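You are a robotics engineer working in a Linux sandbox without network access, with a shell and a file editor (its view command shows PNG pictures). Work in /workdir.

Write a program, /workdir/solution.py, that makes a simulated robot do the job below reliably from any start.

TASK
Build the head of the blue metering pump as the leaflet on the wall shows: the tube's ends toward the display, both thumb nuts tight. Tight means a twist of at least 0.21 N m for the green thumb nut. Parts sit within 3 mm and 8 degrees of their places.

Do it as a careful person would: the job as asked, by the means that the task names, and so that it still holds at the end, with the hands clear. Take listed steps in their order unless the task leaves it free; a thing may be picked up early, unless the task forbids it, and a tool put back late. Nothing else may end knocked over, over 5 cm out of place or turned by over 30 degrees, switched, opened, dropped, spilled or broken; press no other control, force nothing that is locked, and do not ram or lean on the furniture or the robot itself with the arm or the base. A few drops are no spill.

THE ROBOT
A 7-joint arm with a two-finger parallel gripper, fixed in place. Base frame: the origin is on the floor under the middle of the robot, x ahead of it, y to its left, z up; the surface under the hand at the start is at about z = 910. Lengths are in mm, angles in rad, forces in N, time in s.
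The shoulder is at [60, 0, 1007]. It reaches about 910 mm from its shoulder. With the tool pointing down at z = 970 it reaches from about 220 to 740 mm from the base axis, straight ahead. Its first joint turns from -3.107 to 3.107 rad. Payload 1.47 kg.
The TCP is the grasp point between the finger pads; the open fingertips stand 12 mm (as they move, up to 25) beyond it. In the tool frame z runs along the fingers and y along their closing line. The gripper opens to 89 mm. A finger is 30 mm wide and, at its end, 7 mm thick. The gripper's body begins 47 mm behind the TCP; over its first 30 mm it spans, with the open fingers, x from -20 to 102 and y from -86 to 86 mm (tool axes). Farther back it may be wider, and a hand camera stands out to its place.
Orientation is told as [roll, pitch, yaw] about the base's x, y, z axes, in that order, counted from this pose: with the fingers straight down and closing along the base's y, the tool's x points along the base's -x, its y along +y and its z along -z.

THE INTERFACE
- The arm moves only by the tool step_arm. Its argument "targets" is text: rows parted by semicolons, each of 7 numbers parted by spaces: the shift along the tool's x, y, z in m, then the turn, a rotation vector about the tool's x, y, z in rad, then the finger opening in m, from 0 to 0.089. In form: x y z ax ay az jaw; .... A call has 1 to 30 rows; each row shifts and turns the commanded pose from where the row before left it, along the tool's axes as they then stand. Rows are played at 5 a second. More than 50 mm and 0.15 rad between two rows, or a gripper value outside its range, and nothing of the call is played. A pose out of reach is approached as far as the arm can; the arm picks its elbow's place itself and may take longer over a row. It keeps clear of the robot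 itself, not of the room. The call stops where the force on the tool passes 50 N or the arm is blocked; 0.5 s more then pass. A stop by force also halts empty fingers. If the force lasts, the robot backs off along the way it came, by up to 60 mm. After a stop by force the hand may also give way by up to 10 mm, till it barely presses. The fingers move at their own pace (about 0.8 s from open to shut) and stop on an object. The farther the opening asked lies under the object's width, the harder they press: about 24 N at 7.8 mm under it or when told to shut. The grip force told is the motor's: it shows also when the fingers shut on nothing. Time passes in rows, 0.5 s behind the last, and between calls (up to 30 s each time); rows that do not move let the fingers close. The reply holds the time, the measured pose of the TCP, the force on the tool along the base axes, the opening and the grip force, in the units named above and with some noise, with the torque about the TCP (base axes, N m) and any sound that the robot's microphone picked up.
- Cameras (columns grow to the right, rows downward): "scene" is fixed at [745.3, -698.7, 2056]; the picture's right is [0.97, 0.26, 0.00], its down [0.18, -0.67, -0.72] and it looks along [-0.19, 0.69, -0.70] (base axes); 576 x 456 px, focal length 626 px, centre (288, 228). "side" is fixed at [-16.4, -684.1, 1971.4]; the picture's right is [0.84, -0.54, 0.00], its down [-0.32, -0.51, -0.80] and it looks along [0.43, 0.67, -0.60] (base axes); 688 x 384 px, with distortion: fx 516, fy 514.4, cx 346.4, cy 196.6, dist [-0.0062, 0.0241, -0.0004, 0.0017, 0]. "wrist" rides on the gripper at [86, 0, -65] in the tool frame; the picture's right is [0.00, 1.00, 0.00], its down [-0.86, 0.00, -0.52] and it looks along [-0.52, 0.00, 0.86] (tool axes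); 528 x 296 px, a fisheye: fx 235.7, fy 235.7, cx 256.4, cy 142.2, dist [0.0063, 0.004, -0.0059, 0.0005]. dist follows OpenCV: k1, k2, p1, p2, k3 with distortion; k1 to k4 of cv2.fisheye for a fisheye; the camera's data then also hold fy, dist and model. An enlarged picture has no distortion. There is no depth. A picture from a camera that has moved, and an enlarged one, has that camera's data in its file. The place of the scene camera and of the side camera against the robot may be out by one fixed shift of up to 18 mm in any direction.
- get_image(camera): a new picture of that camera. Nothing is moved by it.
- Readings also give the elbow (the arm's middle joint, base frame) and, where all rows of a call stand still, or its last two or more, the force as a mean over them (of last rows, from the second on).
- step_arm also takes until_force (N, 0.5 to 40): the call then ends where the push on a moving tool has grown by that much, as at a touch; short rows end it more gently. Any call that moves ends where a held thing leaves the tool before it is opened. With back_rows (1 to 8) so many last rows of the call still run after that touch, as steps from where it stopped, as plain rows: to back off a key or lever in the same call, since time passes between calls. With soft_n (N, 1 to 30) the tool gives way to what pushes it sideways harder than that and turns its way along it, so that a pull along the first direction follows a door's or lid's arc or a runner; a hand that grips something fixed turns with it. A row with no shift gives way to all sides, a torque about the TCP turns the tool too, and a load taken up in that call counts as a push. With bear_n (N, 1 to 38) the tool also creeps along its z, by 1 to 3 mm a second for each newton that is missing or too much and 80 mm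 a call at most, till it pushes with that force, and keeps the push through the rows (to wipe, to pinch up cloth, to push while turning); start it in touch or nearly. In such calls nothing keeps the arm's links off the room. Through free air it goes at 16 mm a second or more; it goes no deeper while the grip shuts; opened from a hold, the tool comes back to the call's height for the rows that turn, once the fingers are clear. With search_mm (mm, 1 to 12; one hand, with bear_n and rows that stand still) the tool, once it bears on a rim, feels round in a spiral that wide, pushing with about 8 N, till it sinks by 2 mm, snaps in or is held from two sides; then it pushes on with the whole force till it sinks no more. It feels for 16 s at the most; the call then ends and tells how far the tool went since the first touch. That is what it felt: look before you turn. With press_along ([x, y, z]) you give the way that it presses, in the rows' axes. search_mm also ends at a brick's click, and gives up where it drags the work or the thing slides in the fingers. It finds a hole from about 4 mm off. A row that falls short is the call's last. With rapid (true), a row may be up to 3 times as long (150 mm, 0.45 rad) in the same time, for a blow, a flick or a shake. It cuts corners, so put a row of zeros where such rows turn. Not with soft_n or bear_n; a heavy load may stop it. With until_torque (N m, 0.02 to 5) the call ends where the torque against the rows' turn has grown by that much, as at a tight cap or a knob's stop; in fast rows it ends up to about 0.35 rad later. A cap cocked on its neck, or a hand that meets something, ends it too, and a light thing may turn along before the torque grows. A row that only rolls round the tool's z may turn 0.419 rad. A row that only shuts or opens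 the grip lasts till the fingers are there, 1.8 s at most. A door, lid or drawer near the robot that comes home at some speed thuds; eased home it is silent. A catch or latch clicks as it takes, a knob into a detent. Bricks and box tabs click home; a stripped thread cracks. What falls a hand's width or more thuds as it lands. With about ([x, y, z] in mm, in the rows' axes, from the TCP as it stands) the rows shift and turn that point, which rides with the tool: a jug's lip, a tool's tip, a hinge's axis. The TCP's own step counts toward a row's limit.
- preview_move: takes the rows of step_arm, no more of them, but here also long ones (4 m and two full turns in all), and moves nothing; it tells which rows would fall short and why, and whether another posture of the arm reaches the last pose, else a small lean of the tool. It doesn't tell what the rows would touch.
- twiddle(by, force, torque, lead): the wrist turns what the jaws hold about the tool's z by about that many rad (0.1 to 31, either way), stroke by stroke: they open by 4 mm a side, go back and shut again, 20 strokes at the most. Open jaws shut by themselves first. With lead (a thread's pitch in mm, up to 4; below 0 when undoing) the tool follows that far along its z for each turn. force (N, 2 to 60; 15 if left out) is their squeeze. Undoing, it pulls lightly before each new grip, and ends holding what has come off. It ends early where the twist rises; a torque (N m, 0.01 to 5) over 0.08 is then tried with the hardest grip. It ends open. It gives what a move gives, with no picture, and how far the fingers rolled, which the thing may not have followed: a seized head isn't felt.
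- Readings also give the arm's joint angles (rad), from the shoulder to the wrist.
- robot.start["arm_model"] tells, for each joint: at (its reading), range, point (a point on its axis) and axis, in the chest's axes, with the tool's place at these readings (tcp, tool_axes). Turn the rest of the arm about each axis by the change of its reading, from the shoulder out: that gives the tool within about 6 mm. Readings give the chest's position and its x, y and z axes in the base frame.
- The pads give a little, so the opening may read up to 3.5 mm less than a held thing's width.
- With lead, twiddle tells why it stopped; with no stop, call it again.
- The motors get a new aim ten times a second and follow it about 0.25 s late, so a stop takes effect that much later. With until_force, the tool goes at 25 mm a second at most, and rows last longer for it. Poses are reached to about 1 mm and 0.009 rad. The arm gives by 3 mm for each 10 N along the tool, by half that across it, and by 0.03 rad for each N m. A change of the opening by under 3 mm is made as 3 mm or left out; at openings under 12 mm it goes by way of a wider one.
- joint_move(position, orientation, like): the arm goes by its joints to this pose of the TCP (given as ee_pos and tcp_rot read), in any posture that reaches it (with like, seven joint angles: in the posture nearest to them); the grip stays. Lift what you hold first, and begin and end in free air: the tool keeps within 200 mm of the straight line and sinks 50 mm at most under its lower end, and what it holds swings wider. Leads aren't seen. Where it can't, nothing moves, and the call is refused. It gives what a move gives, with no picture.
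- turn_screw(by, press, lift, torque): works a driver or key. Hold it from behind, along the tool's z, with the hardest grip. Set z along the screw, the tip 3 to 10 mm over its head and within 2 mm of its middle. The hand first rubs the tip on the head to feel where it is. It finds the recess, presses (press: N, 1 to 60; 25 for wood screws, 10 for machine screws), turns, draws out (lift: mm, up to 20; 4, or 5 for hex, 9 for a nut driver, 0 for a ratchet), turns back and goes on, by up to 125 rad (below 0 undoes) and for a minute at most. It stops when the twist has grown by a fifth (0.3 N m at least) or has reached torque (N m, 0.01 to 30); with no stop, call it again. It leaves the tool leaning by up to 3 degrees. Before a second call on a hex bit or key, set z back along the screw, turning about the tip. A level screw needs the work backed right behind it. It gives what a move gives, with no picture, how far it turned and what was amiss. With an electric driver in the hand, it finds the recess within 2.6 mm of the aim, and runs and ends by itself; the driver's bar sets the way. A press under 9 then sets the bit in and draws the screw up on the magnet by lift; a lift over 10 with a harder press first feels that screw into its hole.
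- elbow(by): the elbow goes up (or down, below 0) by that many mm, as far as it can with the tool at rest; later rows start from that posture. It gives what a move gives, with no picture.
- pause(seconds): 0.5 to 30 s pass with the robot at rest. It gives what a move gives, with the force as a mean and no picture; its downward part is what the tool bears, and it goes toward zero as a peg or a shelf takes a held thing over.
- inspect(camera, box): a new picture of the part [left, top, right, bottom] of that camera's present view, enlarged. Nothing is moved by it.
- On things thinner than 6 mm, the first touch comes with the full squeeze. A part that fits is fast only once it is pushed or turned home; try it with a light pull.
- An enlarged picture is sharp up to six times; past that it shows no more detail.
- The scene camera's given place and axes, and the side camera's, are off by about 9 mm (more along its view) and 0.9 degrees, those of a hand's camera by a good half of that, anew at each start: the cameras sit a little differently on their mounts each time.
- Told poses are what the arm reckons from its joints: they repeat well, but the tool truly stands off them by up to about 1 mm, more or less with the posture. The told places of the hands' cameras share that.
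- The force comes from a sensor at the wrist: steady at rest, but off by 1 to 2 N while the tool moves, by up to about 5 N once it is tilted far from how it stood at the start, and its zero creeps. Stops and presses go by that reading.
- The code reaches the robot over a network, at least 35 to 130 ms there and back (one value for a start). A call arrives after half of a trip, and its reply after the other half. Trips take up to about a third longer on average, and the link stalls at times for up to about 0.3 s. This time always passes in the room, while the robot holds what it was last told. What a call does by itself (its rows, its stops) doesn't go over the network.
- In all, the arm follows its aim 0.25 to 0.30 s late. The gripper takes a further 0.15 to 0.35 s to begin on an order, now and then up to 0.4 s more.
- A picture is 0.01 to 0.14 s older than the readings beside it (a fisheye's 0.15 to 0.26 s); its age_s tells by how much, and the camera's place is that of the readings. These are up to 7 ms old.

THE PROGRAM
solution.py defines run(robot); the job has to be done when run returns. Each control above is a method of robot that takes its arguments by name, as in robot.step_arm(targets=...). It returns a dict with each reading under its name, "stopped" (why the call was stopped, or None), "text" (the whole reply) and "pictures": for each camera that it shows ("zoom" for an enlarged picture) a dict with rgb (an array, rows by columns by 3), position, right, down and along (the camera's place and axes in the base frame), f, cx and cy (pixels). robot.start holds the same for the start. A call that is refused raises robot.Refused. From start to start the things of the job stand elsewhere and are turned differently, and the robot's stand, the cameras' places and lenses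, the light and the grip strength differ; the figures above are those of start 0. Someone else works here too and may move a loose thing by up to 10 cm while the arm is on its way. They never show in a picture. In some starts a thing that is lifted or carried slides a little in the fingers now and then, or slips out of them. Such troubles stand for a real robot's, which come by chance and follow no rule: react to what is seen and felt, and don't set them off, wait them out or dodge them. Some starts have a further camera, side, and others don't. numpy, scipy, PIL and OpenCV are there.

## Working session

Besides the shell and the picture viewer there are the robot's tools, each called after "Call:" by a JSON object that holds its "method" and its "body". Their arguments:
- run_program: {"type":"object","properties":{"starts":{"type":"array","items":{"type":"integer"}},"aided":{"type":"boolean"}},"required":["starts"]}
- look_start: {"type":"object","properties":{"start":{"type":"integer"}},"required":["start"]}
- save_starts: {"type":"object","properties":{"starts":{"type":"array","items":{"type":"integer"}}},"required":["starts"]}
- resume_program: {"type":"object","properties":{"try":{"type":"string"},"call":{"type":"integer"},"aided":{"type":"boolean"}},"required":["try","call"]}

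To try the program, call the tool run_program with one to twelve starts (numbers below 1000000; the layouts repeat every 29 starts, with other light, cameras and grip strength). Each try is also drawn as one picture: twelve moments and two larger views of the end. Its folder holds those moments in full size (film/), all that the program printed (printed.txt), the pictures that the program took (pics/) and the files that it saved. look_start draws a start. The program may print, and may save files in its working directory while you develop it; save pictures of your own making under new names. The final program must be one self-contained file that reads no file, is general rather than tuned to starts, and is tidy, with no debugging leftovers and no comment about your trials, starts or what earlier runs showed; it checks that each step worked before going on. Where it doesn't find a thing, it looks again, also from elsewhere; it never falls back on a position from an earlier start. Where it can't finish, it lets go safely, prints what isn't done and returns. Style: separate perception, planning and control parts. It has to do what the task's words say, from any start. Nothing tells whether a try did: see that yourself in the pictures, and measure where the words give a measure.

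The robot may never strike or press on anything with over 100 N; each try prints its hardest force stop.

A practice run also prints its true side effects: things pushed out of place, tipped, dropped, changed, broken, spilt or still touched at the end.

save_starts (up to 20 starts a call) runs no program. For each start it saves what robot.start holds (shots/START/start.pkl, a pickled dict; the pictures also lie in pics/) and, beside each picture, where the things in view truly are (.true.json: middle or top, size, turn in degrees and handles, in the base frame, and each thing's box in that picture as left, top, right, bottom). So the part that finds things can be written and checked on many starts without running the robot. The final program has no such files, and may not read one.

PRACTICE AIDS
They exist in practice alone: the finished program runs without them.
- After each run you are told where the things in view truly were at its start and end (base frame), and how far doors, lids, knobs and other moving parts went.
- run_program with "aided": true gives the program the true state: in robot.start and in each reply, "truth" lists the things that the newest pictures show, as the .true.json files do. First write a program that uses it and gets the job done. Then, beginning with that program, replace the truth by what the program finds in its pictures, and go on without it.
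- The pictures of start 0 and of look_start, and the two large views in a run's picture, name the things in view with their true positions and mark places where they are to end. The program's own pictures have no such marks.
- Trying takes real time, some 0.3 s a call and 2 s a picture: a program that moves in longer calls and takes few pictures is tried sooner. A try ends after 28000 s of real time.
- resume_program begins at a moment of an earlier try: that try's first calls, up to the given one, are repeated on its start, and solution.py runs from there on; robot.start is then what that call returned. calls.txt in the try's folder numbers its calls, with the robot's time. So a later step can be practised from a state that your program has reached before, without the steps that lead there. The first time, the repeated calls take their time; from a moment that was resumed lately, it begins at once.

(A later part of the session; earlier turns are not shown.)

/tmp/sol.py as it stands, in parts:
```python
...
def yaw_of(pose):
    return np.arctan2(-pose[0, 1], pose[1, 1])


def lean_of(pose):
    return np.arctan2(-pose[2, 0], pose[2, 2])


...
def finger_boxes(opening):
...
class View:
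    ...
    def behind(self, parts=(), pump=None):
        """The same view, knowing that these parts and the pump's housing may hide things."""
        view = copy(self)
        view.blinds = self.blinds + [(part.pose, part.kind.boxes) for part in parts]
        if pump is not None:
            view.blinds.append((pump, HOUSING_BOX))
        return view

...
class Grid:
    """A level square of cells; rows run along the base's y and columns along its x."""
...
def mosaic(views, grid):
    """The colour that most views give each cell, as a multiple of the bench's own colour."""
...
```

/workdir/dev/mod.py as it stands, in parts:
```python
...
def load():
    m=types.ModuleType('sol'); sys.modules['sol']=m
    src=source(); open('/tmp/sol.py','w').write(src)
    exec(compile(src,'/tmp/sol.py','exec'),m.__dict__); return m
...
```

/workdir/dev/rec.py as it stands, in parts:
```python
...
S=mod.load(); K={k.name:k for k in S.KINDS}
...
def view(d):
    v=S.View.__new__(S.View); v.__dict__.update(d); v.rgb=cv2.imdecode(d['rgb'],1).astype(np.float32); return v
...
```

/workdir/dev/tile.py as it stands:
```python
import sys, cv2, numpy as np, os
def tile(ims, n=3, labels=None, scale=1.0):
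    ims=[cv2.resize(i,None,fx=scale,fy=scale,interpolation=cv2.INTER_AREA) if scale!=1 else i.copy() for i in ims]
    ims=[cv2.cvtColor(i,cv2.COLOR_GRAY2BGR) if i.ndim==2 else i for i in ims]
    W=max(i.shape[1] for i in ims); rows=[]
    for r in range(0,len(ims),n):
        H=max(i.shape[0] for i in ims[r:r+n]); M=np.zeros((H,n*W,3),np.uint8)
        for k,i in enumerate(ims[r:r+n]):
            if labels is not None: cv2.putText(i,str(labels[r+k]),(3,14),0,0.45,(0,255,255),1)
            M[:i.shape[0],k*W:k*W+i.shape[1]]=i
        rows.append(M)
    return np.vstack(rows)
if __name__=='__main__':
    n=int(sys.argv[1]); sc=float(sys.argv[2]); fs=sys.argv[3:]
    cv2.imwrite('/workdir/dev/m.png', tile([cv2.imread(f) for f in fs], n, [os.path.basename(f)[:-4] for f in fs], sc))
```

```bash
cd /workdir && cat src/40_view.py src/42_outline.py src/44_pump.py src/46_bench.py
```

```text
# ==================================================================================================
# Perception: pictures and outlines
# ==================================================================================================

class View:
    """A picture with its camera. The mount corrects the pose that the robot tells for it."""

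    def __init__(self, picture, mount=np.eye(4), hand=None, opening=FULL_OPENING):
        self.rgb = np.asarray(picture["rgb"], np.float32)
        self.told = frame(picture["position"])
        axes = np.column_stack([picture["right"], picture["down"], picture["along"]])
        self.told[:3, :3] = Rotation.from_matrix(axes).as_matrix()
        self.focal = picture["f"]
        self.centre = np.array([picture["cx"], picture["cy"]]) - 0.5
        self.fisheye = picture["dist"] if picture.get("model") == "fisheye" else None
        self.mount, self.hand = mount, hand
        self.blinds = []        # (pose, boxes) of what may hide things from the camera
        if hand is not None:
            self.blinds = [(hand, [*finger_boxes(opening), np.array([(-42, -52, 42), (38, 52, 150)])])]

    def behind(self, parts=(), pump=None):
        """The same view, knowing that these parts and the pump's housing may hide things."""
        view = copy(self)
        view.blinds = self.blinds + [(part.pose, part.kind.boxes) for part in parts]
        if pump is not None:
            view.blinds.append((pump, HOUSING_BOX))
        return view

    @property
    def pose(self):
        return self.told @ self.mount

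    @property
    def eye(self):
        return self.pose[:3, 3]

    @property
    def in_hand(self):
        return inverse(self.hand) @ self.told

    def pixels(self, local):
        """Pixels of points that are given in the camera's own axes."""
        if self.fisheye is None:
            return self.centre + self.focal * local[:, :2] / np.maximum(local[:, 2:], 1e-3)
        across = np.maximum(np.hypot(local[:, 0], local[:, 1]), 1e-9)
        angle = np.minimum(np.arctan2(across, local[:, 2]), 1.5)
        radius = angle * np.polyval([*self.fisheye[::-1], 1.0], angle ** 2)
        return self.centre + self.focal * local[:, :2] * (radius / across)[:, None]

    def project(self, points):
        return self.pixels(apply(inverse(self.pose), points))

    def onto_level(self, points, height):
        """Where the lines of sight through the points meet a level plane."""
        sight = points - self.eye
        return self.eye + sight * (height - self.eye[2]) / sight[:, 2:]

    def sees(self, points):
        """Which points lie in the picture and are not hidden."""
        pixels = self.project(points)
        seen = ((pixels > 1) & (pixels < np.array(self.rgb.shape[1::-1]) - 2)).all(axis=1)
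        for pose, boxes in self.blinds:
            local = inverse(pose)
            seen[seen] = ~screened(apply(local, self.eye), apply(local, points[seen]), boxes)
        return seen

    def sample(self, pixels, image=None):
        pixels = pixels.astype(np.float32)
        return cv2.remap(self.rgb if image is None else image, pixels[..., 0], pixels[..., 1],
                         cv2.INTER_LINEAR, borderMode=cv2.BORDER_REPLICATE)

    def from_above(self, grid):
        """The picture laid onto a level grid, and which of the grid's cells it really shows."""
        points = grid.points.reshape(-1, 3)
        shrink = grid.pitch * self.focal / np.linalg.norm(grid.middle - self.eye)
        image = cv2.GaussianBlur(self.rgb, (0, 0), max(0.4 * shrink, 0.1))
        shape = (grid.size, grid.size)
        image = self.sample(self.project(points).reshape(*shape, 2), image)
        return image, self.sees(points).reshape(shape) & (image.max(axis=2) > 6)


class Grid:
    """A level square of cells; rows run along the base's y and columns along its x."""

    def __init__(self, middle, half, pitch):
        self.middle, self.half, self.pitch = np.asarray(middle, float), half, pitch
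        self.size = 2 * int(half / pitch) + 1
        self.corner = self.middle - self.size // 2 * pitch * np.array([1, 1, 0])
        rows, columns = np.indices((self.size, self.size))
        self.points = self.corner + pitch * np.dstack([columns, rows, 0 * rows])

    def place(self, row, column):
        return self.corner + self.pitch * np.array([column, row, 0.0])

    def cells(self, points):
        """(column, row) of the cells under the points."""
        return np.rint((points - self.corner)[:, :2] / self.pitch).astype(np.int32)


def contrast(slopes, tones):
    """Colour slopes weighed by their tones; where either tone will do, their plain size."""
    return np.where(tones.any(axis=-1), (slopes * tones).sum(axis=-1),
                    np.sqrt((slopes ** 2).mean(axis=-1)))


def match(view, outlines, radius):
    """Which of the outlines agrees best with the picture, and under what level shift."""
    points = outlines[0][:, :3]
    extent = np.linalg.norm(points - points.mean(axis=0), axis=1).max()
    grid = Grid((*points.mean(axis=0)[:2], np.median(points[:, 2])), radius + 2.5 * extent,
                max(extent / 45, 0.45))
    image, seen = view.from_above(grid)
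    slopes = np.stack([ndimage.gaussian_filter(image, (1.1, 1.1, 0), order=(*order, 0))
                       for order in ((0, 1), (1, 0))], axis=2) * seen[..., None, None]
    tones = np.unique(np.vstack(outlines)[:, 6:], axis=0)
    fields = np.stack([slopes @ (tone if tone.any() else LIGHT) for tone in tones])
    fields /= np.linalg.norm(fields, axis=-1, keepdims=True) + 1.5
    span = int(radius / grid.pitch)
    windows = np.lib.stride_tricks.sliding_window_view(
        fields.astype(np.float32), (2 * span + 1, 2 * span + 1), axis=(1, 2))
    best = (-np.inf, None, None)
    for index, outline in enumerate(outlines):
        level = view.onto_level(outline[:, :3], grid.middle[2])
        along = view.onto_level(outline[:, :3] + 0.1 * outline[:, 3:6], grid.middle[2]) - level
        left = along[:, [1, 0]] * [-1, 1] / (np.linalg.norm(along, axis=1, keepdims=True) + 1e-9)
        cells = np.clip(grid.cells(level) - span, 0, grid.size - 2 * span - 1)
        tone_of = np.abs(outline[:, None, 6:] - tones).sum(axis=2).argmin(axis=1)
        agreement = np.einsum("nkij,nk->nij", windows[tone_of, cells[:, 1], cells[:, 0]],
                              left.astype(np.float32))
        either = ~outline[:, 6:].any(axis=1)
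        agreement[either] = np.abs(agreement[either])
        score = agreement.mean(axis=0)
        row, column = np.unravel_index(score.argmax(), score.shape)
        if score[row, column] > best[0]:
            shift = frame(grid.pitch * np.array([column - span, row - span, 0]))
            best = (score[row, column], index, shift)
    return best[1:]


class Edges:
    """The picture's edges that lie within a reach (mm) of an outline at a trial pose."""

    def __init__(self, view, outline, pose, reach):
        outline = outline[view.sees(apply(pose, outline[:, :3]))]
        self.view, self.points = view, outline[:, :3]
        self.scale = view.focal / np.linalg.norm(pose[:3, 3] - view.eye)
        expected = view.project(apply(pose, self.points))
        along = view.project(apply(pose, self.points + 0.1 * outline[:, 3:6])) - expected
        along /= np.linalg.norm(along, axis=1, keepdims=True)
        self.normals = along[:, ::-1] * [1, -1]
        count = int(2 * max(reach * self.scale, 2.0)) + 4
        offsets = np.arange(-count, count + 1) / 2
        pixels = expected[:, None] + offsets[:, None] * self.normals[:, None]
        profiles = sum(view.sample(pixels + side * along[:, None]) for side in (-1, 0, 1)) / 3
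        slopes = 2 * ndimage.gaussian_filter1d(profiles, 1.8, axis=1, order=1)[:, 3:-3]
        strength = contrast(slopes, outline[:, None, 6:])
        peak = np.clip(strength.argmax(axis=1), 1, strength.shape[1] - 2)
        a, b, c = (strength[np.arange(len(peak)), peak + k] for k in (-1, 0, 1))
        offset = offsets[peak + 3] + 0.25 * (a - c) / np.minimum(a - 2 * b + c, -1e-6)
        self.found = (b > 1.0) & (b >= a) & (b >= c)
        self.pixels = expected + np.where(self.found, offset, 0)[:, None] * self.normals

    def errors(self, pose, mount=None):
        """How far (mm) the outline at this pose lies off the edges."""
        camera = self.view.pose if mount is None else self.view.told @ mount
        pixels = self.view.pixels(apply(inverse(camera) @ pose, self.points))
        return (((pixels - self.pixels) * self.normals).sum(axis=1) / self.scale)[self.found]

    def agreement(self, pose):
        """The share of the visible outline that has an edge right on it."""
        return (np.abs(self.errors(pose)) < max(0.35, 1.2 / self.scale)).sum() / len(self.points)


def adjust(errors, change, doubt, spread):
    """Robust least squares: the change that removes the errors, held back by its prior doubt."""
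    doubt = np.asarray(doubt, float)
    for _ in range(4):
        now = errors(change)
        slopes = np.column_stack([(errors(change + step) - now) / 1e-3
                                  for step in np.diag(1e-3 * doubt)])
        weighted = slopes.T / (1 + (now / spread) ** 2) ** 2 / (2 * spread) ** 2
        change = change - doubt * np.linalg.solve(weighted @ slopes + np.eye(len(doubt)),
                                                  weighted @ now + change / doubt)
    return change


def fit(view, outline, guess, doubt, reaches=(2.5, 1.2, 0.6)):
    """Refines a pose, doubted by so much along and about its own axes; also gives the agreement."""
    change = np.zeros(6)
    for reach in (*reaches, None):
        pose = guess @ nudge(change)
        if view.sees(apply(pose, outline[:, :3])).mean() < 0.15:
            return guess, 0.0
        edges = Edges(view, outline, pose, reach or 1.2)
        if reach is None:
            return pose, edges.agreement(pose)
        change = adjust(lambda c: edges.errors(guess @ nudge(c)), change, doubt, reach / 3)


def refine(view, part, doubt, axes=None, reaches=(2.5, 1.2, 0.6)):
    """Fits a part whose pose is doubted in the given axes (else level ones through its middle)."""
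    axes = frame(part.middle) if axes is None else axes
    pose, agreement = fit(view, placed(part.outline(view.eye), inverse(axes)), axes, doubt, reaches)
    return part.moved(pose @ inverse(axes)), agreement


def level_doubt(part, shift, turn):
    """The doubt in the pose of a part that rests on a known level."""
    return shift, shift, 0.4, 1e-3, 1e-3, turn if part.turns else 1e-3


def locate(view, part, radius):
    """Finds a part that may have been turned, and shifted by up to the radius, where it lies."""
    step = max(1.3 / part.kind.radius, 0.05)
    yaws = np.arange(-PI / part.turns, PI / part.turns, step) if part.turns else [0.0]
    trials = [part.moved(frame(part.middle, yaw) @ frame(-part.middle)) for yaw in yaws]
    index, shift = match(view, [trial.outline(view.eye) for trial in trials], radius)
    return refine(view, trials[index].moved(shift), level_doubt(part, 2, step))


def find_in_hand(view, held):
    """Finds a part (in the hand frame) where it sits in the fingers, which it may have slid in."""
    part = held.moved(view.hand)
    found, agreement = refine(view, part, (1.5, 1, 0.4, 0.004, 0.01, 0.01), view.hand)
    if agreement < 0.8:
        trials = [held.moved(view.hand @ frame((0, 0, -18), 0, tilt) @ frame((0, 0, 18 - slide)))
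                  for tilt, slide in product(np.arange(-0.3, 0.31, 0.05), (-4, 0, 4, 8, 12))]
        index, shift = match(view, [trial.outline(view.eye) for trial in trials], 12)
        guess = trials[index].moved(shift)
        slid, better = refine(view, guess, (5, 2, 5, 0.004, 0.1, 0.01), view.hand)
        if better > agreement + 0.12:
            found, agreement = slid, better
    return found.moved(inverse(view.hand)), agreement


# ==================================================================================================
# Perception: the pump
# ==================================================================================================

def blueness(rgb):
    return np.log((rgb[..., 2] + 8) / (rgb[..., 0] + 8))


def spot_pump(view, height):
    """Middles of the blue things within reach that are about as large as the pump."""
    grid = Grid((*SHOULDER[:2], height - 18), 800, 4.0)
    image, seen = view.from_above(grid)
    blue = seen & (blueness(image) > np.median(blueness(view.rgb)) + 0.35)
    blue = cv2.morphologyEx(blue.astype(np.uint8), cv2.MORPH_CLOSE, np.ones((11, 11)))
    spots = []
    for contour in cv2.findContours(blue, cv2.RETR_EXTERNAL, cv2.CHAIN_APPROX_SIMPLE)[0]:
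        (column, row), sides, _ = cv2.minAreaRect(contour)
        spot = grid.place(row, column) + (0, 0, 18)
        if 100 < grid.pitch * max(sides) < 300 and 250 < np.linalg.norm(spot - SHOULDER) < 700:
            spots.append((np.prod(sides), spot))
    return [spot for _, spot in sorted(spots, key=lambda entry: -entry[0])]


def find_plate(view, around, radius, fitted):
    """The pose of the pump's top plate near a point, up to half a turn; None if it is not there."""
    trials = [frame(around, yaw) for yaw in np.arange(0, PI, 0.05)]
    index, shift = match(view, [placed(PLATE, trial) for trial in trials], radius)
    guess = shift @ trials[index]
    clear = view.behind(part.moved(guess @ frame(yaw=yaw)) for part, yaw in product(fitted, (0, PI)))
    pose, agreement = fit(clear, PLATE, guess, (5, 5, 10, 1e-3, 1e-3, 0.05), (5, 2, 1))
    shown = view.sees(apply(pose, PLATE[:, :3])).mean()
    return pose if agreement > 0.7 and shown > 0.5 else None


def calibrate(views, pump, fitted):
    """From many views of the plate: how the camera really sits on the hand, and the pump's pose."""
    plates = [(view, find_plate(view, pump[:3, 3], 25, fitted)) for view in views]
    edges = [Edges(view, PLATE, plate @ frame(yaw=0 if plate[:3, 0] @ pump[:3, 0] > 0 else PI), 1.0)
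             for view, plate in plates if plate is not None]
    if len(edges) < 5:
        raise Setback("the pump's plate was seen too seldom")

    def errors(change):
        plate, mount = pump @ nudge(change[6:]), nudge(change[:6])
        return np.concatenate([each.errors(plate, mount) for each in edges])

    change, doubt = np.zeros(12), (4, 4, 4, 0.01, 0.01, 0.01, 9, 9, 9, 2e-4, 2e-4, 0.02)
    for spread in (8.0, 2.0, 0.7):
        change = adjust(errors, change, doubt, spread)
    if np.median(np.abs(errors(change))) > 0.8:
        raise Setback("the views of the pump do not agree")
    return nudge(change[:6]), pump @ nudge(change[6:])


def face_the_display(views, pump):
    """The pump's pose with its display toward -x, judged by the long side that was seen best."""
    face = np.array([[(-HOUSING[0], y, z) for y in range(-65, 66, 2)] for z in range(-50, -2, 2)])
    sights = []
    for view, pose in product(views, (pump, pump @ frame(yaw=PI))):
        points = apply(pose, face.reshape(-1, 3))
        eye = apply(inverse(pose), view.eye) - face.mean(axis=(0, 1))
        if view.sees(points).mean() > 0.9:
            blue = blueness(view.sample(view.project(points).reshape(*face.shape[:2], 2)))
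            panel = (blue[:12] < np.percentile(blue, 85) - 0.25).mean()
            sights.append((-eye[0] / np.linalg.norm(eye), panel, pose))
    slant, panel, pose = max(sights, key=lambda sight: sight[0], default=(0, 0, None))
    if slant < 0.1 or 0.15 < panel < 0.4:
        raise Setback("the pump's display was not made out")
    return pose if panel >= 0.4 else pose @ frame(yaw=PI)


def find_seated(views, pump, seat, height):
    """The part for this seat (pump's frame), if most views show it at that height over the seat."""
    expected = seat.moved(raised(pump, height))
    sights = [refine(view, expected, level_doubt(seat, 0.7, 0.03), reaches=(1.5, 0.8))
              for view in views]
    turns = [yaw_of(inverse(expected.pose) @ part.pose) for part, agreement in sights
             if agreement > 0.5 and gap(part.pose, expected.pose) < 2.5]
    if 2 * len(turns) <= len(views):
        return None
    return Part(seat.kind, seat.pose @ frame(yaw=np.median(turns)))


# ==================================================================================================
# Perception: the bench
# ==================================================================================================

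def mosaic(views, grid):
    """The colour that most views give each cell, as a multiple of the bench's own colour."""
    middle = np.linalg.norm(grid.points - grid.middle, axis=2) < 260
    layers = []
    for view in views:
        image, seen = view.from_above(grid)
        own = np.median(image[seen & middle], axis=0)
        layers.append(np.where(seen[..., None], (image + 3) / (own + 3), np.inf))
    count = np.isfinite(layers).sum(axis=0, keepdims=True)
    colours = np.take_along_axis(np.sort(layers, axis=0), np.maximum(count - 1, 0) // 2, axis=0)[0]
    return np.where(count[0] > 0, colours, 0.01)


def sweep(views, grid, heights):
    """For each height over the grid: how well the views agree on an edge there, from 0 to 1."""
    floor = Grid(grid.middle, 2 * grid.half, grid.pitch)
    floors = []
    for view in views:
        image, seen = view.from_above(floor)
        seen = ndimage.binary_erosion(seen, iterations=4)
        floors.append(np.dstack([np.log(image.mean(axis=2) + 5), seen]).astype(np.float32))
    for height in heights:
        total, power, count = 0, 0, 0
        for view, image in zip(views, floors):
            stretch = 1 / (1 - height / (view.eye[2] - grid.middle[2]))
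            shift = (view.eye + stretch * (grid.corner - view.eye) - floor.corner)[:2] / grid.pitch
            layer = cv2.warpAffine(image, np.column_stack([stretch * np.eye(2), shift]),
                                   (grid.size, grid.size),
                                   flags=cv2.INTER_LINEAR | cv2.WARP_INVERSE_MAP)
            grey, seen = cv2.GaussianBlur(layer[..., 0], (0, 0), 0.8), layer[..., 1] > 0.99
            slope = np.array([cv2.Sobel(grey, -1, 1, 0), cv2.Sobel(grey, -1, 0, 1)])
            slope *= seen / (cv2.magnitude(*slope) + 0.12)
            total, power, count = total + slope, power + slope ** 2, count + seen
        pairs = (total ** 2 - power).sum(axis=0) / np.maximum(count * (count - 1), 20)
        yield cv2.GaussianBlur(pairs, (0, 0), 2.5)


def identify(views, kind, spot, radius):
    """The way of lying near a spot that the three best views agree with most, and how well."""
    body = apply(spot, kind.solid)
    views = sorted(views, key=lambda v: np.linalg.norm(v.eye - spot[:3, 3]) - 2000 * v.sees(body).mean())
    rated = []
    for lie in kind.lies:
        part, _ = locate(views[0], Part(kind, spot @ lie, spot[2, 3]), radius)
        agreements = [refine(view, part, level_doubt(part, 1.5, 0.03))[1] for view in views[:3]]
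        rated.append((part, np.mean(agreements)))
    return max(rated, key=lambda entry: entry[1] - 0.08 * entry[0].toppled)


def spot_parts(views, grid, colours, bench):
    """The parts that seem to lie on the bench, going by colour and size."""
    light = colours.mean(axis=2)
    parts = []
    for kind in KINDS:
        mask = kind.shows(light, *np.moveaxis(colours / light[..., None], 2, 0)).astype(np.uint8)
        mask = cv2.morphologyEx(mask, cv2.MORPH_CLOSE, np.ones((3, 3)))
        for contour in cv2.findContours(mask, cv2.RETR_EXTERNAL, cv2.CHAIN_APPROX_SIMPLE)[0]:
            (column, row), sides, _ = cv2.minAreaRect(contour)
            sides = grid.pitch * (np.sort(sides)[::-1] + 1)
            if (sides < 0.6 * np.array(kind.size)).any() or sides[0] > 1.3 * kind.size[0] + 15:
                continue
            spot = frame((*grid.place(row, column)[:2], bench))
            part, agreement = identify(views, kind, spot, 4 + 0.35 * kind.radius)
            if agreement > 0.6:
                parts.append(part)
    return [part for part in parts if not any(
        box_distance(apply(inverse(other.pose), [part.middle]), other.kind.boxes) < 6
        for other in parts if other.kind is CASSETTE is not part.kind)]       # the tube's white ends


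def find_stray(views, pump, fitted, seat):
    """A part for this seat that has dropped onto the plate or the part under the seat, or None."""
    twins = [part.moved(pump) for part in fitted if part.kind is seat.kind]
    views = [view.behind(twins) for view in views]
    spots = product((-45, -15, 15, 45), (-54, -18, 18, 54), (0, seat.pose[2, 3]))
    part, agreement = max((identify(views, seat.kind, pump @ frame(spot), 19) for spot in spots),
                          key=lambda entry: entry[1])
    return part if agreement > 0.6 else None


def find_clutter(views, grid, colours, pump, parts):
    """Points that fill what else stands on the bench, and the walls round it."""
    bench = pump[2, 3] - PLATE_HEIGHT
    light = colours.mean(axis=2)
    plain = (np.abs(colours / light[..., None] - 1).max(axis=2) < 0.06) & (abs(light - 0.9) < 0.45)

    # Glass shows little, so a faint edge counts where the thing also has a foot to stand on.
    needed = np.where(plain, 0.37, 0.17)
    heights = np.arange(8, 240, 4.0)
    floor = Grid((*grid.middle[:2], bench), grid.half, grid.pitch)
    scores = np.array(list(sweep(views, floor, heights)))
    peaks = (scores > needed) & (scores >= ndimage.maximum_filter1d(scores, 5, axis=0))
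    tops = (peaks * heights[:, None, None]).max(axis=0)

    known = np.zeros(tops.shape, np.uint8)
    for solid in (apply(pump, 1.18 * PUMP_SOLID), *[part.solid for part in parts]):
        cv2.fillConvexPoly(known, cv2.convexHull(grid.cells(solid)), 1)
    labels, _ = ndimage.label(ndimage.binary_opening(plain, iterations=4))
    top = labels == np.bincount(labels[labels > 0]).argmax()
    room = np.vstack([np.argwhere(top)[:, ::-1], grid.cells([np.zeros(3)])])
    room = cv2.convexHull(room.astype(np.int32))
    inside = cv2.fillConvexPoly(np.zeros_like(known), room, 1) > 0
    tops[ndimage.binary_dilation(known, iterations=6) | ~inside] = 0
    tops[(tops < 30) & (plain | ndimage.binary_dilation(known, iterations=14))] = 0     # shadows
    tops = ndimage.grey_opening(tops, size=2)
    patches, _ = ndimage.label(tops > 10, np.ones((3, 3)))
    tops[np.bincount(patches.ravel())[patches] < 12] = 0

    tops = ndimage.maximum_filter(tops, size=3)[::2, ::2]
    things = np.column_stack([grid.points[::2, ::2, :2][tops > 10], bench + 3 + tops[tops > 10]])
    corners = [grid.place(row, column)[:2] for column, row in [*room[:, 0], room[0, 0]]]
    walls = np.vstack([np.linspace(a, b, int(np.linalg.norm(b - a) / 12) + 1, endpoint=False)
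                       for a, b in zip(corners, corners[1:])])
    walls = np.column_stack([walls, np.full(len(walls), bench + 450)])
    return extrude(things, bench), extrude(walls, bench)


@dataclass
class Scene:
    pump: np.ndarray
    fitted: list            # parts at their seats, in the pump's frame
    loose: list
    clutter: np.ndarray
    walls: np.ndarray

    @property
    def bench(self):
        return self.pump[2, 3] - PLATE_HEIGHT

    def things(self, but=None):
        """Points that fill everything on the bench, but for one loose part."""
        parts = [*self.loose, *[part.moved(self.pump) for part in self.fitted]]
        return np.vstack([apply(self.pump, PUMP_SOLID), self.clutter,
                          *[part.solid for part in parts if part is not but]])

    def obstacles(self, level, but=None):
        """The things and walls that stand up over a level."""
        points = np.vstack([self.things(but), self.walls])
        return points[points[:, 2] > level + 1]


def map_bench(views, pump, fitted):
    bench = pump[2, 3] - PLATE_HEIGHT
    views = [view.behind(pump=pump) for view in views]
    grid = Grid((*pump[:2, 3], bench + 18), 440, 2.0)
    colours = mosaic(views, grid)
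    loose = [part for part in spot_parts(views, grid, colours, bench) if gap(part.pose, pump) > 65]
    return Scene(pump, fitted, loose, *find_clutter(views, grid, colours, pump, loose))
```

```bash
cd /workdir && cat dev/mod.py dev/log.py dev/res.py dev/e2.py dev/e3.py dev/ed.py; ls; ls tries 2>/dev/null | tail -20
```

```text
import glob,sys,types
def source(extra=()):
    return ''.join(open(f).read() for f in sorted(glob.glob('/workdir/src/[0-9]*.py'))+list(extra))
def load():
    m=types.ModuleType('sol'); sys.modules['sol']=m
    src=source(); open('/tmp/sol.py','w').write(src)
    exec(compile(src,'/tmp/sol.py','exec'),m.__dict__); return m
if __name__=='__main__':
    open('/workdir/solution.py','w').write(source(sys.argv[1:]).rstrip()+'\n')


# ---- development logging ----
import sys, pickle, traceback, os
np.set_printoptions(precision=2, suppress=True, linewidth=200)
def _p(T): return f"[{T[0,3]:.1f} {T[1,3]:.1f} {T[2,3]:.1f} y{np.degrees(yaw_of(T)):.0f} l{np.degrees(lean_of(T)):.0f}]"
def _c(T): return change_of(T)*[1,1,1,57.3,57.3,57.3]
class _Proxy:
    def __init__(s, robot): s.r=robot; s.start=robot.start; s.Refused=robot.Refused; s.n=globals().get('_N0',0); s.t=0; s.truth=None; s.low=False
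    def __getattr__(s, name):
        def call(**k):
            r=getattr(s.r,name)(**k); s.n+=1; s.t=r.get('time_s',s.t)
            if r.get('truth'): s.truth=r['truth']
            if name not in ('inspect','get_image','preview_move'):
                with open('joints.txt','a') as f: print(s.n,name[:4],r['ee_pos'],r['tcp_rot'],r['joint angles'],r['elbow'],r['width'],r['stopped'] or '',*[l for l in r['text'].split('\n') if 'short' in l or 'reach' in l],file=f)
            snd=[l for l in r['text'].split('\n') if l.startswith('heard')]
            if r.get('stopped') or snd or name=='twiddle' or 'search_mm' in k or 'soft_n' in k:
                print(f"  #{s.n} t={s.t} {name[:4]} {' '.join(f'{a}={b}' for a,b in k.items() if a not in ('targets','by','lead','torque'))} STOP={str(r.get('stopped')).split(';')[0][:70]} {snd or ''} {r.get('ee_pos')} w={r.get('width')} F={r.get('ft_force')}", *[l for l in r['text'].split('\n') if l.startswith('fingers')])
            if 'elbow' in r and r['elbow'][2]<1130 and not s.low: print('  LOW ELBOW',s.n,r['elbow'])
            if 'elbow' in r: s.low=r['elbow'][2]<1130
            return r
        return call
_R=None; _recs=[]; _states={}; _quiet=[0]; _A=None
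def _pk(x): return ('part',x.kind.name,x.pose.copy()) if isinstance(x,Part) else x
def _vw(v): return dict(v.__dict__,rgb=cv2.imencode('.png',v.rgb.astype(np.uint8))[1])
def _wrap_fn(name, show, rec=False, hush=True):
    f=globals()[name]
    def g(*a,**k):
        a0=[_pk(x) for x in a[1:]]
        _quiet[0]+=hush
        try: out=f(*a,**k)
        finally: _quiet[0]-=hush
        if _quiet[0]: return out
        m=show(out,*a,**k)
        if m: print(f"  #{_R.n} {name}: {m}")
        if m and rec: _recs.append((_R.n,name,_vw(a[0][0] if isinstance(a[0],list) else a[0]),[x.name if isinstance(x,Kind) else x for x in a0],[_pk(x) for x in out]))
        return out
    globals()[name]=g
def _snap(A):
    sc=A.scene
    return dict(mount=A.arm.mount,fitted=[_pk(p) for p in A.fitted],held=_pk(A.held),origin=A.origin,jaw=A.arm.jaw,places=list(A.places),aim=A.arm.aim,
                scene=sc and (sc.pump,[_pk(p) for p in sc.loose],sc.clutter.astype(np.int16),sc.walls.astype(np.int16)))
def _wrap_m(cls,name,say=True):
    f=getattr(cls,name)
    def g(self,*a,**k):
        global _A; _A=self
        if say: print(f"#{_R.n} t={_R.t} {name} {a[0].kind.name if a and hasattr(a[0],'kind') else ''} at {_p(self.arm.pose)}")
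        _states[_R.n]=(name,[_pk(x) for x in a],_snap(self))
        return f(self,*a,**k)
    setattr(cls,name,g)
def _scene(s,views,*a):
    _recs.append((_R.n,'survey',[_vw(v) for v in views],s.pump,[_pk(p) for p in s.fitted]))
    return f"pump {_p(s.pump)} "+'; '.join(p.kind.name[:3]+_p(frame(p.middle,yaw_of(p.pose),lean_of(p.pose))) for p in s.loose)
_wrap_fn('map_bench',_scene)
_wrap_fn('identify',lambda o,v,kind,spot,r: f"{kind.name} off={o[0].pose[:2,3]-spot[:2,3]} at {o[0].middle} tilt={np.degrees(o[0].tilt):.0f} agree={o[1]:.2f}",True)
def _stray(o,views,pump,fitted,seat):
    _recs.append((_R.n,'stray',[_vw(v) for v in views],pump,[_pk(p) for p in fitted]))
    return 'None' if o is None else f"{o.middle} tilt={np.degrees(o.tilt):.0f}"
_wrap_fn('find_stray',_stray)
_wrap_fn('plan_righting',lambda o,scene,part,places: f"hand={_p(part.pose@o[0])} wind={winding(part.pose@o[0]):.2f} room={clearance(part.pose@o[0],hand_boxes(part.kind.width+SPREAD),scene.obstacles(part.level,part)):.1f} land={_p(o[1])} wind={winding(o[1]):.2f} room={clearance(o[1],hand_boxes(part.kind.width+SPREAD),scene.obstacles(scene.bench,part)):.1f}")
_wrap_fn('find_in_hand',lambda o,v,held: f"{held.kind.name} change={o[0].middle-held.middle} {_c(o[0].pose@inverse(held.pose))[3:]} agree={o[1]:.2f}",True)
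_wrap_fn('refine',lambda o,v,part,*a,**k: f"{part.kind.name} off={o[0].middle-part.middle} agree={o[1]:.2f}" ,True)
_f=find_seated
def find_seated(views,pump,seat,height):
    if len(views)==1: return _f(views,pump,seat,height)
    _quiet[0]+=1
    try: out=_f(views,pump,seat,height)
    finally: _quiet[0]-=1
    if out: print('  ALREADY SEATED',seat.kind.name,height)
    return out
_wrap_fn('calibrate',lambda o,*a: f"mount={_c(o[0])}")
_wrap_fn('find_plate',lambda o,*a: None if o is not None else 'NONE')
_wrap_fn('fit',lambda o,v,outline,guess,*a: f"plate change={o[0][:3,3]-guess[:3,3]} {np.degrees(yaw_of(o[0])-yaw_of(guess)):.2f} n={v.sees(apply(o[0],outline[:,:3])).sum()} agree={o[1]:.2f}")
_wrap_fn('plan_transfer',lambda o,scene,part,seat: f"hand={_p(part.pose@o[0])} wind={winding(part.pose@o[0]):.2f} head={headroom(part.pose@o[0]):.0f} room={clearance(part.pose@o[0],hand_boxes(part.kind.width+SPREAD),np.vstack([scene.things(but=part),scene.walls])):.1f} seat={_p(scene.pump@o[1]@o[0])}")
def _route(o,scene,start,w,goal,opening,held):
    if o[1]<8: return f"top={max(T[2,3] for T in o[0]):.0f} room={o[1]:.1f}"
_wrap_fn('plan_route',_route)
for _n in ('survey','install','insert','tighten','let_go','set_down'): _wrap_m(Assembler,_n)
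_run=run
def run(robot):
    global _R
    out=sys.stdout; sys.stdout=open('log.txt','w',buffering=1); _R=_Proxy(robot)
    try: _run(_R)
    except Exception: traceback.print_exc(file=sys.stdout); print('CRASH')
    pickle.dump(_recs,open('recs.pkl','wb')); pickle.dump(_states,open('states.pkl','wb'))
    sys.stdout=out
    print(' | '.join(l.strip().replace('; looking again','')[:60] for l in open('log.txt') if not l.startswith((' ','#')))[-500:])
"""python3 res.py run call [extra.py]: builds solution.py for resuming that run at that call."""
import sys,pickle,numpy as np,mod
run,call=sys.argv[1],int(sys.argv[2])
st=pickle.load(open(f'/workdir/runs/{run}/states.pkl','rb'))
k=max(n for n in st if n<=call); s=st[k][2]
first=st[min(n for n in st if st[n][2]['scene'])][2]
places=s.get('places') or [p[2][:2,3] for p in first['scene'][1]]
txt=f'''
_N0={call}
_init=Assembler.__init__
def _preset(self,robot):
    _init(self,robot)
    K={{k.name:k for k in KINDS}}
    self.fitted=[Part(K[n],np.array(T)) for n,T in {[(p[1],p[2].tolist()) for p in s['fitted']]}]
    self.places=[np.array(p) for p in {[np.array(p).tolist() for p in places]}]
    self.arm.move(*climb(self.arm.aim, BENCH_HEIGHT + 300))
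Assembler.__init__=_preset
'''
open('/tmp/res_part.py','w').write(txt)
open('/workdir/solution.py','w').write(mod.source(['/tmp/res_part.py',*sys.argv[3:],'/workdir/dev/log.py']))
print('fitted',[p[1] for p in s['fitted']])

def run(robot):
    global next_tilts
    A=Assembler(robot); real=next_tilts; top=Part.toppled
    def turn(part):
        try:
            goal=A.take(part,Part(part.kind,frame((0,22,10))))
            if not part.toppled: print('was upright'); A.let_go(); return
            A.set_down(goal); A.scene.loose.append(Part(part.kind,frame((*goal[:2,3],A.scene.bench))))
        except Setback as s: print('setback',s)
        try: A.let_go()
        except Setback as s: print('setback2',s); A.held=None
    def state(): print('STATE',[(p.kind.name[:3],round(np.degrees(p.tilt))) for p in A.scene.loose if p.kind.drums and (p.tilt>0.1 or p.kind is NUT)],len(A.scene.loose))
    A.survey(0)
    next_tilts=lambda part:[part.tilt+PI/2]; Part.toppled=property(lambda s:True)
    near=lambda kind:sorted([p for p in A.scene.loose if p.kind is kind],key=lambda p:np.linalg.norm(p.middle[:2]-(480,100)))
    for p in near(NUT)+near(ROLLER)[:1]: turn(p)
    Part.toppled=top; A.survey(1); state(); Part.toppled=property(lambda s:True)
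    for p in [p for p in near(NUT) if 1.4<p.tilt<1.7][:1]: turn(p)
    next_tilts=real; Part.toppled=top
    for k in range(6):
        A.survey(1); state()
        ps=[p for p in A.scene.loose if p.toppled]
        if not ps: break
        for p in ps: turn(p)

def run(robot):
    print([(j['range']) for j in robot.start['arm_model']['joints']] if 'arm_model' in robot.start else list(robot.start))
    A=Assembler(robot); arm=A.arm
    arm.grip(40); print(arm.reading['joint angles'], arm.pose[:3,3], arm.winding)
    arm.move(*climb(arm.aim,1210)); print(arm.reading['joint angles'], arm.winding)
    goal=facing_out(np.array([260.,350,1238]),0.6)
    for p in trace(arm.aim,arm.winding,[goal],40):
        print(arm.follow([p]),arm.reading['joint angles'],arm.reading['ee_pos'])
    print(arm.reading['text'])
def sub(p, *pairs):
    p='/workdir/src/'+p; s=open(p).read()
    for a,b in pairs:
        assert s.count(a)==1,(p,a,s.count(a))
        s=s.replace(a,b)
    open(p,'w').write(s)
def between(p,a,b,new):
    p='/workdir/src/'+p; s=open(p).read()
    i=s.index(a); j=s.index(b,i) if b else len(s)
    open(p,'w').write(s[:i]+new+s[j:])
dev
pics
runs
shots
solution.py
src
start0
```

```bash
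cd /workdir && sed -i '/arm_model/d' dev/e3.py && python3 dev/mod.py dev/e3.py dev/log.py && ls runs | tail -12 && grep -n "LOW\|short\|plan_righting\|set_down\|let_go\|STATE" runs/028_start1/log.txt | cut -c1-200
```

```text
023_start8
023_start9
024_start6
025_start6
026_start6
027_start12
028_start0
028_start1
028_start3
028_start5
028_start7
029_start1
4:  #38 plan_righting: hand=[479.0 196.1 940.1 y180 l-32] wind=-0.44 room=15.0 land=[460.2 211.4 936.7 y150 l58] wind=-1.01 room=12.9
7:#45 t=69.9 set_down  at [479.0 196.0 940.6 y180 l-31]
8:#48 t=78.3 let_go  at [460.6 211.3 936.4 y150 l58]
9:  #50 plan_righting: hand=[406.9 569.9 936.6 y-120 l3] wind=0.02 room=15.0 land=[454.6 330.7 936.7 y60 l3] wind=-2.79 room=8.4
12:#57 t=107.1 set_down  at [407.7 569.5 936.1 y-120 l3]
13:#61 t=119.9 let_go  at [454.0 331.9 936.2 y60 l3]
14:  #63 plan_righting: hand=[502.8 250.8 940.1 y90 l-26] wind=-2.09 room=15.0 land=[479.5 260.0 937.9 y180 l60] wind=-0.55 room=4.6
17:#69 t=136.0 set_down  at [502.2 251.2 939.6 y90 l-26]
18:#72 t=145.4 let_go  at [479.9 259.6 937.9 y-180 l60]
22:STATE [('rol', 90), ('thu', 0), ('thu', 0)] 9
26:STATE [('rol', 90), ('thu', 0), ('thu', 0)] 9
27:  #144 plan_righting: hand=[487.9 260.5 940.7 y-2 l-26] wind=2.56 room=15.0 land=[479.6 260.0 937.0 y180 l60] wind=-0.55 room=15.0
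30:#150 t=264.4 set_down  at [486.6 259.0 940.4 y-0 l-26]
31:#154 t=276.8 let_go  at [479.4 260.3 937.4 y-180 l60]
```

Call:
{"method": "resume_program", "body": {"try": "028_start1", "call": 153}}

```text
start 1: the program ran to its end; ended at 287 s after 13 calls; force stops 0; side effects: none; picture: runs/030_start1/film.png
truly, at the start (base frame, mm): yellow pump rotor middle [146.0, 487.0, 924.0], turned 25.0 degrees; pump roller middle [253.0, 541.0, 919.0], turned -35.0 degrees; pump roller middle [355.0, 319.0, 919.0], turned -131.0 degrees; pump roller middle [502.0, 267.0, 919.0], turned -103.0 degrees; pump roller middle [338.0, 257.0, 919.0], turned 52.0 degrees; red tube cassette middle [240.0, 334.0, 925.0], turned -130.0 degrees; clear pump cover middle [272.0, 666.0, 931.0], turned -65.0 degrees; green thumb nut middle [470.0, 196.0, 918.0], turned 86.0 degrees; green thumb nut middle [402.0, 560.0, 918.0], turned -25.0 degrees; metering pump middle [350.0, 449.0, 971.0], turned -45.0 degrees
truly, at the end (base frame, mm): yellow pump rotor middle [146.0, 487.0, 924.0], turned 25.0 degrees; pump roller middle [253.0, 541.0, 919.0], turned -35.0 degrees; pump roller middle [355.0, 319.0, 919.0], turned -131.0 degrees; pump roller middle [498.0, 260.0, 919.0], turned 169.0 degrees; pump roller middle [338.0, 257.0, 919.0], turned 52.0 degrees; red tube cassette middle [240.0, 334.0, 925.0], turned -130.0 degrees; clear pump cover middle [272.0, 666.0, 931.0], turned -65.0 degrees; green thumb nut middle [502.0, 189.0, 918.0], turned 45.0 degrees; green thumb nut middle [460.0, 342.0, 918.0], turned 155.0 degrees; metering pump middle [350.0, 449.0, 971.0], turned -45.0 degrees; medium measuring cylinder middle [544.0, 587.0, 1010.0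], turned -45.0 degrees
truly, parts that move: top wide drawer slides from 0 (shut) to 420 (open) mm: 0 at the start, 0 to 0 on the way, 0 at the end; kitchen scale tare button slides from 0 (shut) to 2 (open) mm: -0 at the start, -0 to -0 on the way, -0 at the end
] [2 | None [-0.262, 0.546, 2.166, 1.424, 2.274, -1.518, -2.51] [25 | time_s: 287.4 | ee_pos: [259.3, 350.2, 1238.3] | tcp_rot: [0.0, 0.602, -2.086] | ft_force: [-0.2, -0.4, 0.5] | ft_torque: [0.03, -0.03, -0.01] | width: 39.8 | grasp_force: 0.0 | joint angles: [-0.262, 0.546, 2.166, 1.424, 2.274, -1.518, - | elbow: [194.1, 9.0, 1273.0] | joints allow a turn about the tool's z of: [6.109, -0.524] | chest position: [0.0, -0.1, 1007.0] | chest axes: [[1.0, 0.0, 0.0], [0.0, 1.0, 0.0], [0.0, 0.0, 1.
```

```bash
cd /workdir && cat runs/030_start1/log.txt | cut -c1-200; sed -n 1,40p runs/030_start1/calls.txt | cut -c1-150 | tail -3; python3 -c "
import pickle
s=pickle.load(open('shots/0/start.pkl','rb')); print(s['arm_model'])"
```

```text
[-1.007, -0.545, 1.993, 2.487, 1.386, -0.449, -0.304] [479.5 260.1 937.3] -0.5548717486696237
[-0.654, 0.119, 1.763, 1.691, 1.984, -1.133, -1.714] -0.5558640068569751
None [-0.74, 0.264, 1.995, 1.723, 1.922, -1.222, -1.758] [457.4, 268.6, 1213.2]
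None [-0.745, 0.356, 2.108, 1.738, 1.916, -1.265, -1.824] [435.9, 278.7, 1215.4]
None [-0.73, 0.429, 2.183, 1.735, 1.943, -1.299, -1.904] [413.7, 287.5, 1218.2]
None [-0.712, 0.473, 2.238, 1.721, 1.99, -1.319, -1.993] [391.1, 295.6, 1221.1]
None [-0.661, 0.506, 2.26, 1.691, 2.033, -1.349, -2.077] [368.9, 305.7, 1224.3]
None [-0.6, 0.536, 2.269, 1.653, 2.079, -1.382, -2.171] [347.6, 313.2, 1227.1]
None [-0.541, 0.531, 2.253, 1.593, 2.15, -1.403, -2.269] [326.0, 323.6, 1230.2]
None [-0.466, 0.545, 2.241, 1.548, 2.192, -1.436, -2.346] [304.8, 331.7, 1232.6]
None [-0.367, 0.548, 2.206, 1.487, 2.236, -1.477, -2.431] [282.2, 341.3, 1235.3]
None [-0.262, 0.546, 2.166, 1.424, 2.274, -1.518, -2.51] [259.3, 350.2, 1238.3]
time_s: 287.4
ee_pos: [259.3, 350.2, 1238.3]
tcp_rot: [0.0, 0.602, -2.086]
ft_force: [-0.2, -0.4, 0.5]
ft_torque: [0.03, -0.03, -0.01]
width: 39.8
grasp_force: 0.0
joint angles: [-0.262, 0.546, 2.166, 1.424, 2.274, -1.518, -2.51]
elbow: [194.1, 9.0, 1273.0]
joints allow a turn about the tool's z of: [6.109, -0.524]
chest position: [0.0, -0.1, 1007.0]
chest axes: [[1.0, 0.0, 0.0], [0.0, 1.0, 0.0], [0.0, 0.0, 1.0]]
38 53.4 s step_arm
39 61.4 s step_arm
40 62.4 s step_arm
{'at': [-0.6908, -0.25464, 0.22829, 1.38806, 0.06301, 2.00085, 2.69776], 'range': [[-3.05433, 3.05433], [-2.02458, 2.05949], [-3.05433, 3.05433], [-0.05236, 3.15905], [-3.05433, 3.05433], [-1.65806, 3.10669], [-3.05433, 3.05433]], 'point': [[60.0, 0.0, 0.0], [60.0, 0.0, 0.0], [3.1, 47.0, 283.6], [48.8, 24.7, 296.4], [303.0, -90.6, 509.6], [303.0, -90.6, 509.6], [371.6, -123.2, 412.6]], 'axis': [[0.0, 0.0, 1.0], [0.6371, 0.7708, 0.0], [-0.1942, 0.1605, 0.9678], [0.4518, 0.8903, -0.057], [0.821, -0.3899, 0.4171], [0.4289, 0.9034, 0.0003], [0.0003, 0.0001, -1.0]], 'slides': [False, False, False, False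, False, False, False], 'tcp': [371.7, -123.2, 262.8], 'tool_axes': [[-1.0, -0.0006, -0.0003], [-0.0006, 1.0, 0.0001], [0.0003, 0.0001, -1.0]]}
```

```bash
cd /workdir/dev && cat rec.py && cat t17.py && cat > t18.py <<'EOF'
import pickle,cv2,numpy as np
from rec import *
from scipy import ndimage
ims=[]
for k in range(12):
    recs=pickle.load(open(f'/workdir/runs/023_start{k}/recs.pkl','rb'))
    r=[r for r in recs if r[1]=='survey'][0]
    views=[view(v) for v in r[2]]; pump=r[3]
    views=[v.behind(pump=pump) for v in views]
    bench=pump[2,3]-68
    grid=S.Grid((*pump[:2,3],bench+18),440,2.0)
    colours=S.mosaic(views,grid)
    light = colours.mean(axis=2)
    plain = (np.abs(colours / light[..., None] - 1).max(axis=2) < 0.06) & (abs(light - 0.9) < 0.45)
    labels, _ = ndimage.label(ndimage.binary_opening(plain, iterations=4))
    top = labels == np.bincount(labels[labels > 0]).argmax()
    free=(ndimage.distance_transform_edt(top)*2>40)&(np.linalg.norm(grid.points-grid.middle,axis=2)<280)
    im=np.clip(colours*110,0,255).astype(np.uint8)
    im[...,2][top]=200
    im[...,1][free]=220
    ims.append(cv2.resize(im[::-1],(330,330),interpolation=cv2.INTER_AREA))
cv2.imwrite('m.png',np.vstack([np.hstack(ims[i:i+4]) for i in (0,4,8)])[...,::-1])
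EOF
```

```text
import mod,pickle,numpy as np,cv2,glob,sys,time
from tile import tile
S=mod.load(); K={k.name:k for k in S.KINDS}
np.set_printoptions(precision=2,suppress=True,linewidth=200)
def view(d):
    v=S.View.__new__(S.View); v.__dict__.update(d); v.rgb=cv2.imdecode(d['rgb'],1).astype(np.float32); return v
def un(x): return S.Part(K[x[1]],x[2]) if isinstance(x,tuple) and len(x)==3 and isinstance(x[0],str) else x
def recs(run): return pickle.load(open(f'/workdir/runs/{run}/recs.pkl','rb'))
def draw(v,parts,crop=None,size=320):
    im=np.clip(v.rgb[...,::-1]*1.2,0,255).astype(np.uint8).copy(); px=v.project(parts[0].outline(v.eye)[:,:3])
    c=(px.max(0)+px.min(0))/2; h=crop or max((px.max(0)-px.min(0)).max()*0.7,30); s=size/2/h
    im=cv2.warpAffine(im,np.array([[s,0,size/2-s*c[0]],[0,s,size/2-s*c[1]]]),(size,size),flags=cv2.INTER_CUBIC)
    for p,col in zip(parts,[(255,0,255),(0,255,255),(255,255,0)]):
        for q in (v.project(p.outline(v.eye)[:,:3])-c)*s+size/2: cv2.circle(im,(int(q[0]*16),int(q[1]*16)),16,col,-1,cv2.LINE_AA,4)
    return im
from rec import *
def P(T): return f"[{T[0,3]:.1f} {T[1,3]:.1f} {T[2,3]:.1f} y{np.degrees(S.yaw_of(T)):.0f} l{np.degrees(S.lean_of(T)):.0f}]"
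for kind,tilt,goals in ((S.ROLLER,S.PI/2,[0,S.PI]),(S.NUT,S.PI/2,[0]),(S.NUT,S.PI/4,[0]),(S.NUT,S.PI,[S.PI/2]),(S.NUT,S.PI/2,[S.PI/2])):
    part=S.Part(kind,S.rested(kind.drums,tilt)); ws=S.handlings(part,goals)
    print(kind.name,tilt,goals,len(ws))
    seen=set()
    for g,pen,land in ws:
        h=part.pose@g; key=(round(S.lean_of(h),2))
        if key in seen or len(seen)>4: continue
        seen.add(key); q=S.Part(kind,land@S.inverse(g))
        print(f'   pen {pen:.1f} pick',P(h),'land',P(land),f'tilt {np.degrees(q.tilt):.0f} low {q.solid[:,2].min():.1f} tip {S.tip_height(land,kind.width):.1f}')
for run,idx in (('023_start12',1),('023_start6',-1),('023_start12',2)):
    R=[r for r in recs(run) if r[1]=='survey']
    first=R[0]
    def vv(d):
        v=view(d); v.blinds=[(v.hand,[*S.finger_boxes(v.opening), np.array([(-42, -52, 42), (38, 52, 150)])])]; return v
    t=time.time(); sc0=S.map_bench([vv(d) for d in first[2]],first[3],[]); places=[p.middle[:2] for p in sc0.loose]; print(len(places),time.time()-t)
    r=R[idx]; sc=S.map_bench([vv(d) for d in r[2]],r[3],[un(p) for p in r[4]])
    for p in sc.loose:
        print(run,p.kind.name,p.middle,round(np.degrees(p.tilt)),round(np.degrees(S.yaw_of(p.pose))))
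        if p.tilt>0.1:
            t=time.time(); g,land=S.plan_righting(sc,p,places); print('   ',P(p.pose@g),P(land),time.time()-t,S.clearance(p.pose@g,S.hand_boxes(p.kind.width+12),sc.obstacles(sc.bench,p)),S.winding(land))
        elif p.kind is S.ROLLER:
            t=time.time(); g,seat=S.plan_transfer(sc,p,S.frame((0,22,10))); print('   ',P(p.pose@g),time.time()-t,S.clearance(p.pose@g,S.hand_boxes(p.kind.width+12),sc.obstacles(sc.bench,p)))
```

```bash
cd /workdir/dev && cat >> rec.py <<'EOF'
_view=view
def view(d):
    v=_view(d)
    if not hasattr(v,'blinds'): v.blinds=[(v.hand,[*S.finger_boxes(v.opening), np.array([(-42, -52, 42), (38, 52, 150)])])]
    return v
def P(T): return f"[{T[0,3]:.1f} {T[1,3]:.1f} {T[2,3]:.1f} y{np.degrees(S.yaw_of(T)):.0f} l{np.degrees(S.lean_of(T)):.0f}]"
EOF
python3 t18.py
```

```text
Traceback (most recent call last):
  File "/workdir/dev/t18.py", line 6, in <module>
    recs=pickle.load(open(f'/workdir/runs/023_start{k}/recs.pkl','rb'))
                     ~~~~^^^^^^^^^^^^^^^^^^^^^^^^^^^^^^^^^^^^^^^^^^^^^
FileNotFoundError: [Errno 2] No such file or directory: '/workdir/runs/023_start0/recs.pkl'
```

View /workdir/dev/m.png

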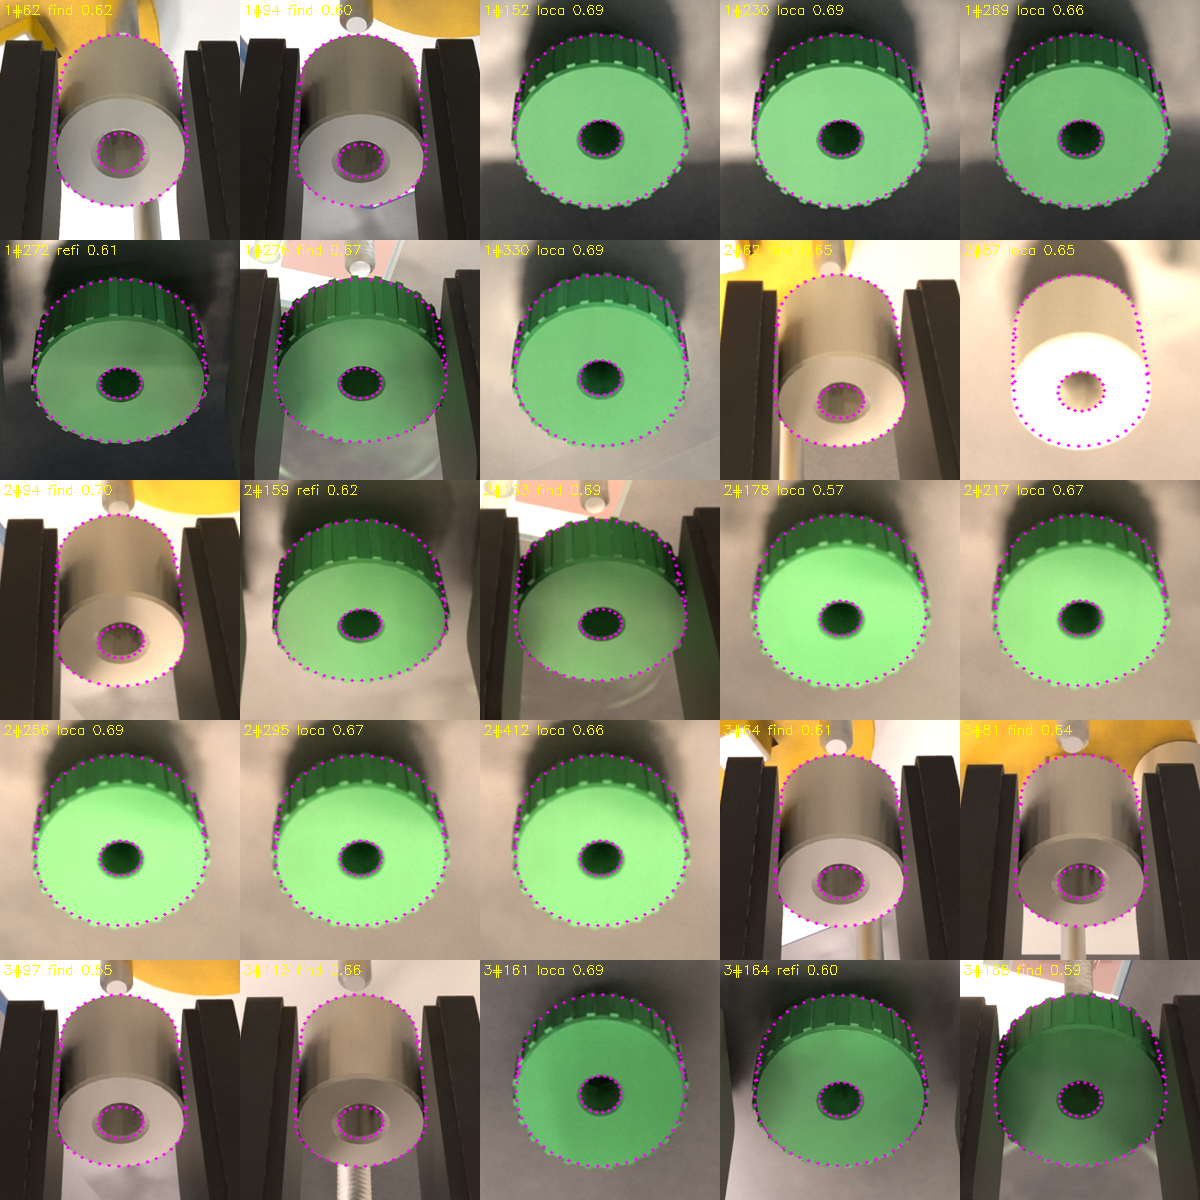

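```bash
cd /workdir/dev && sed -i 's/for k in range(12):/for k in range(1,13):/' t18.py && python3 t18.py
```

```text
(no output)
```

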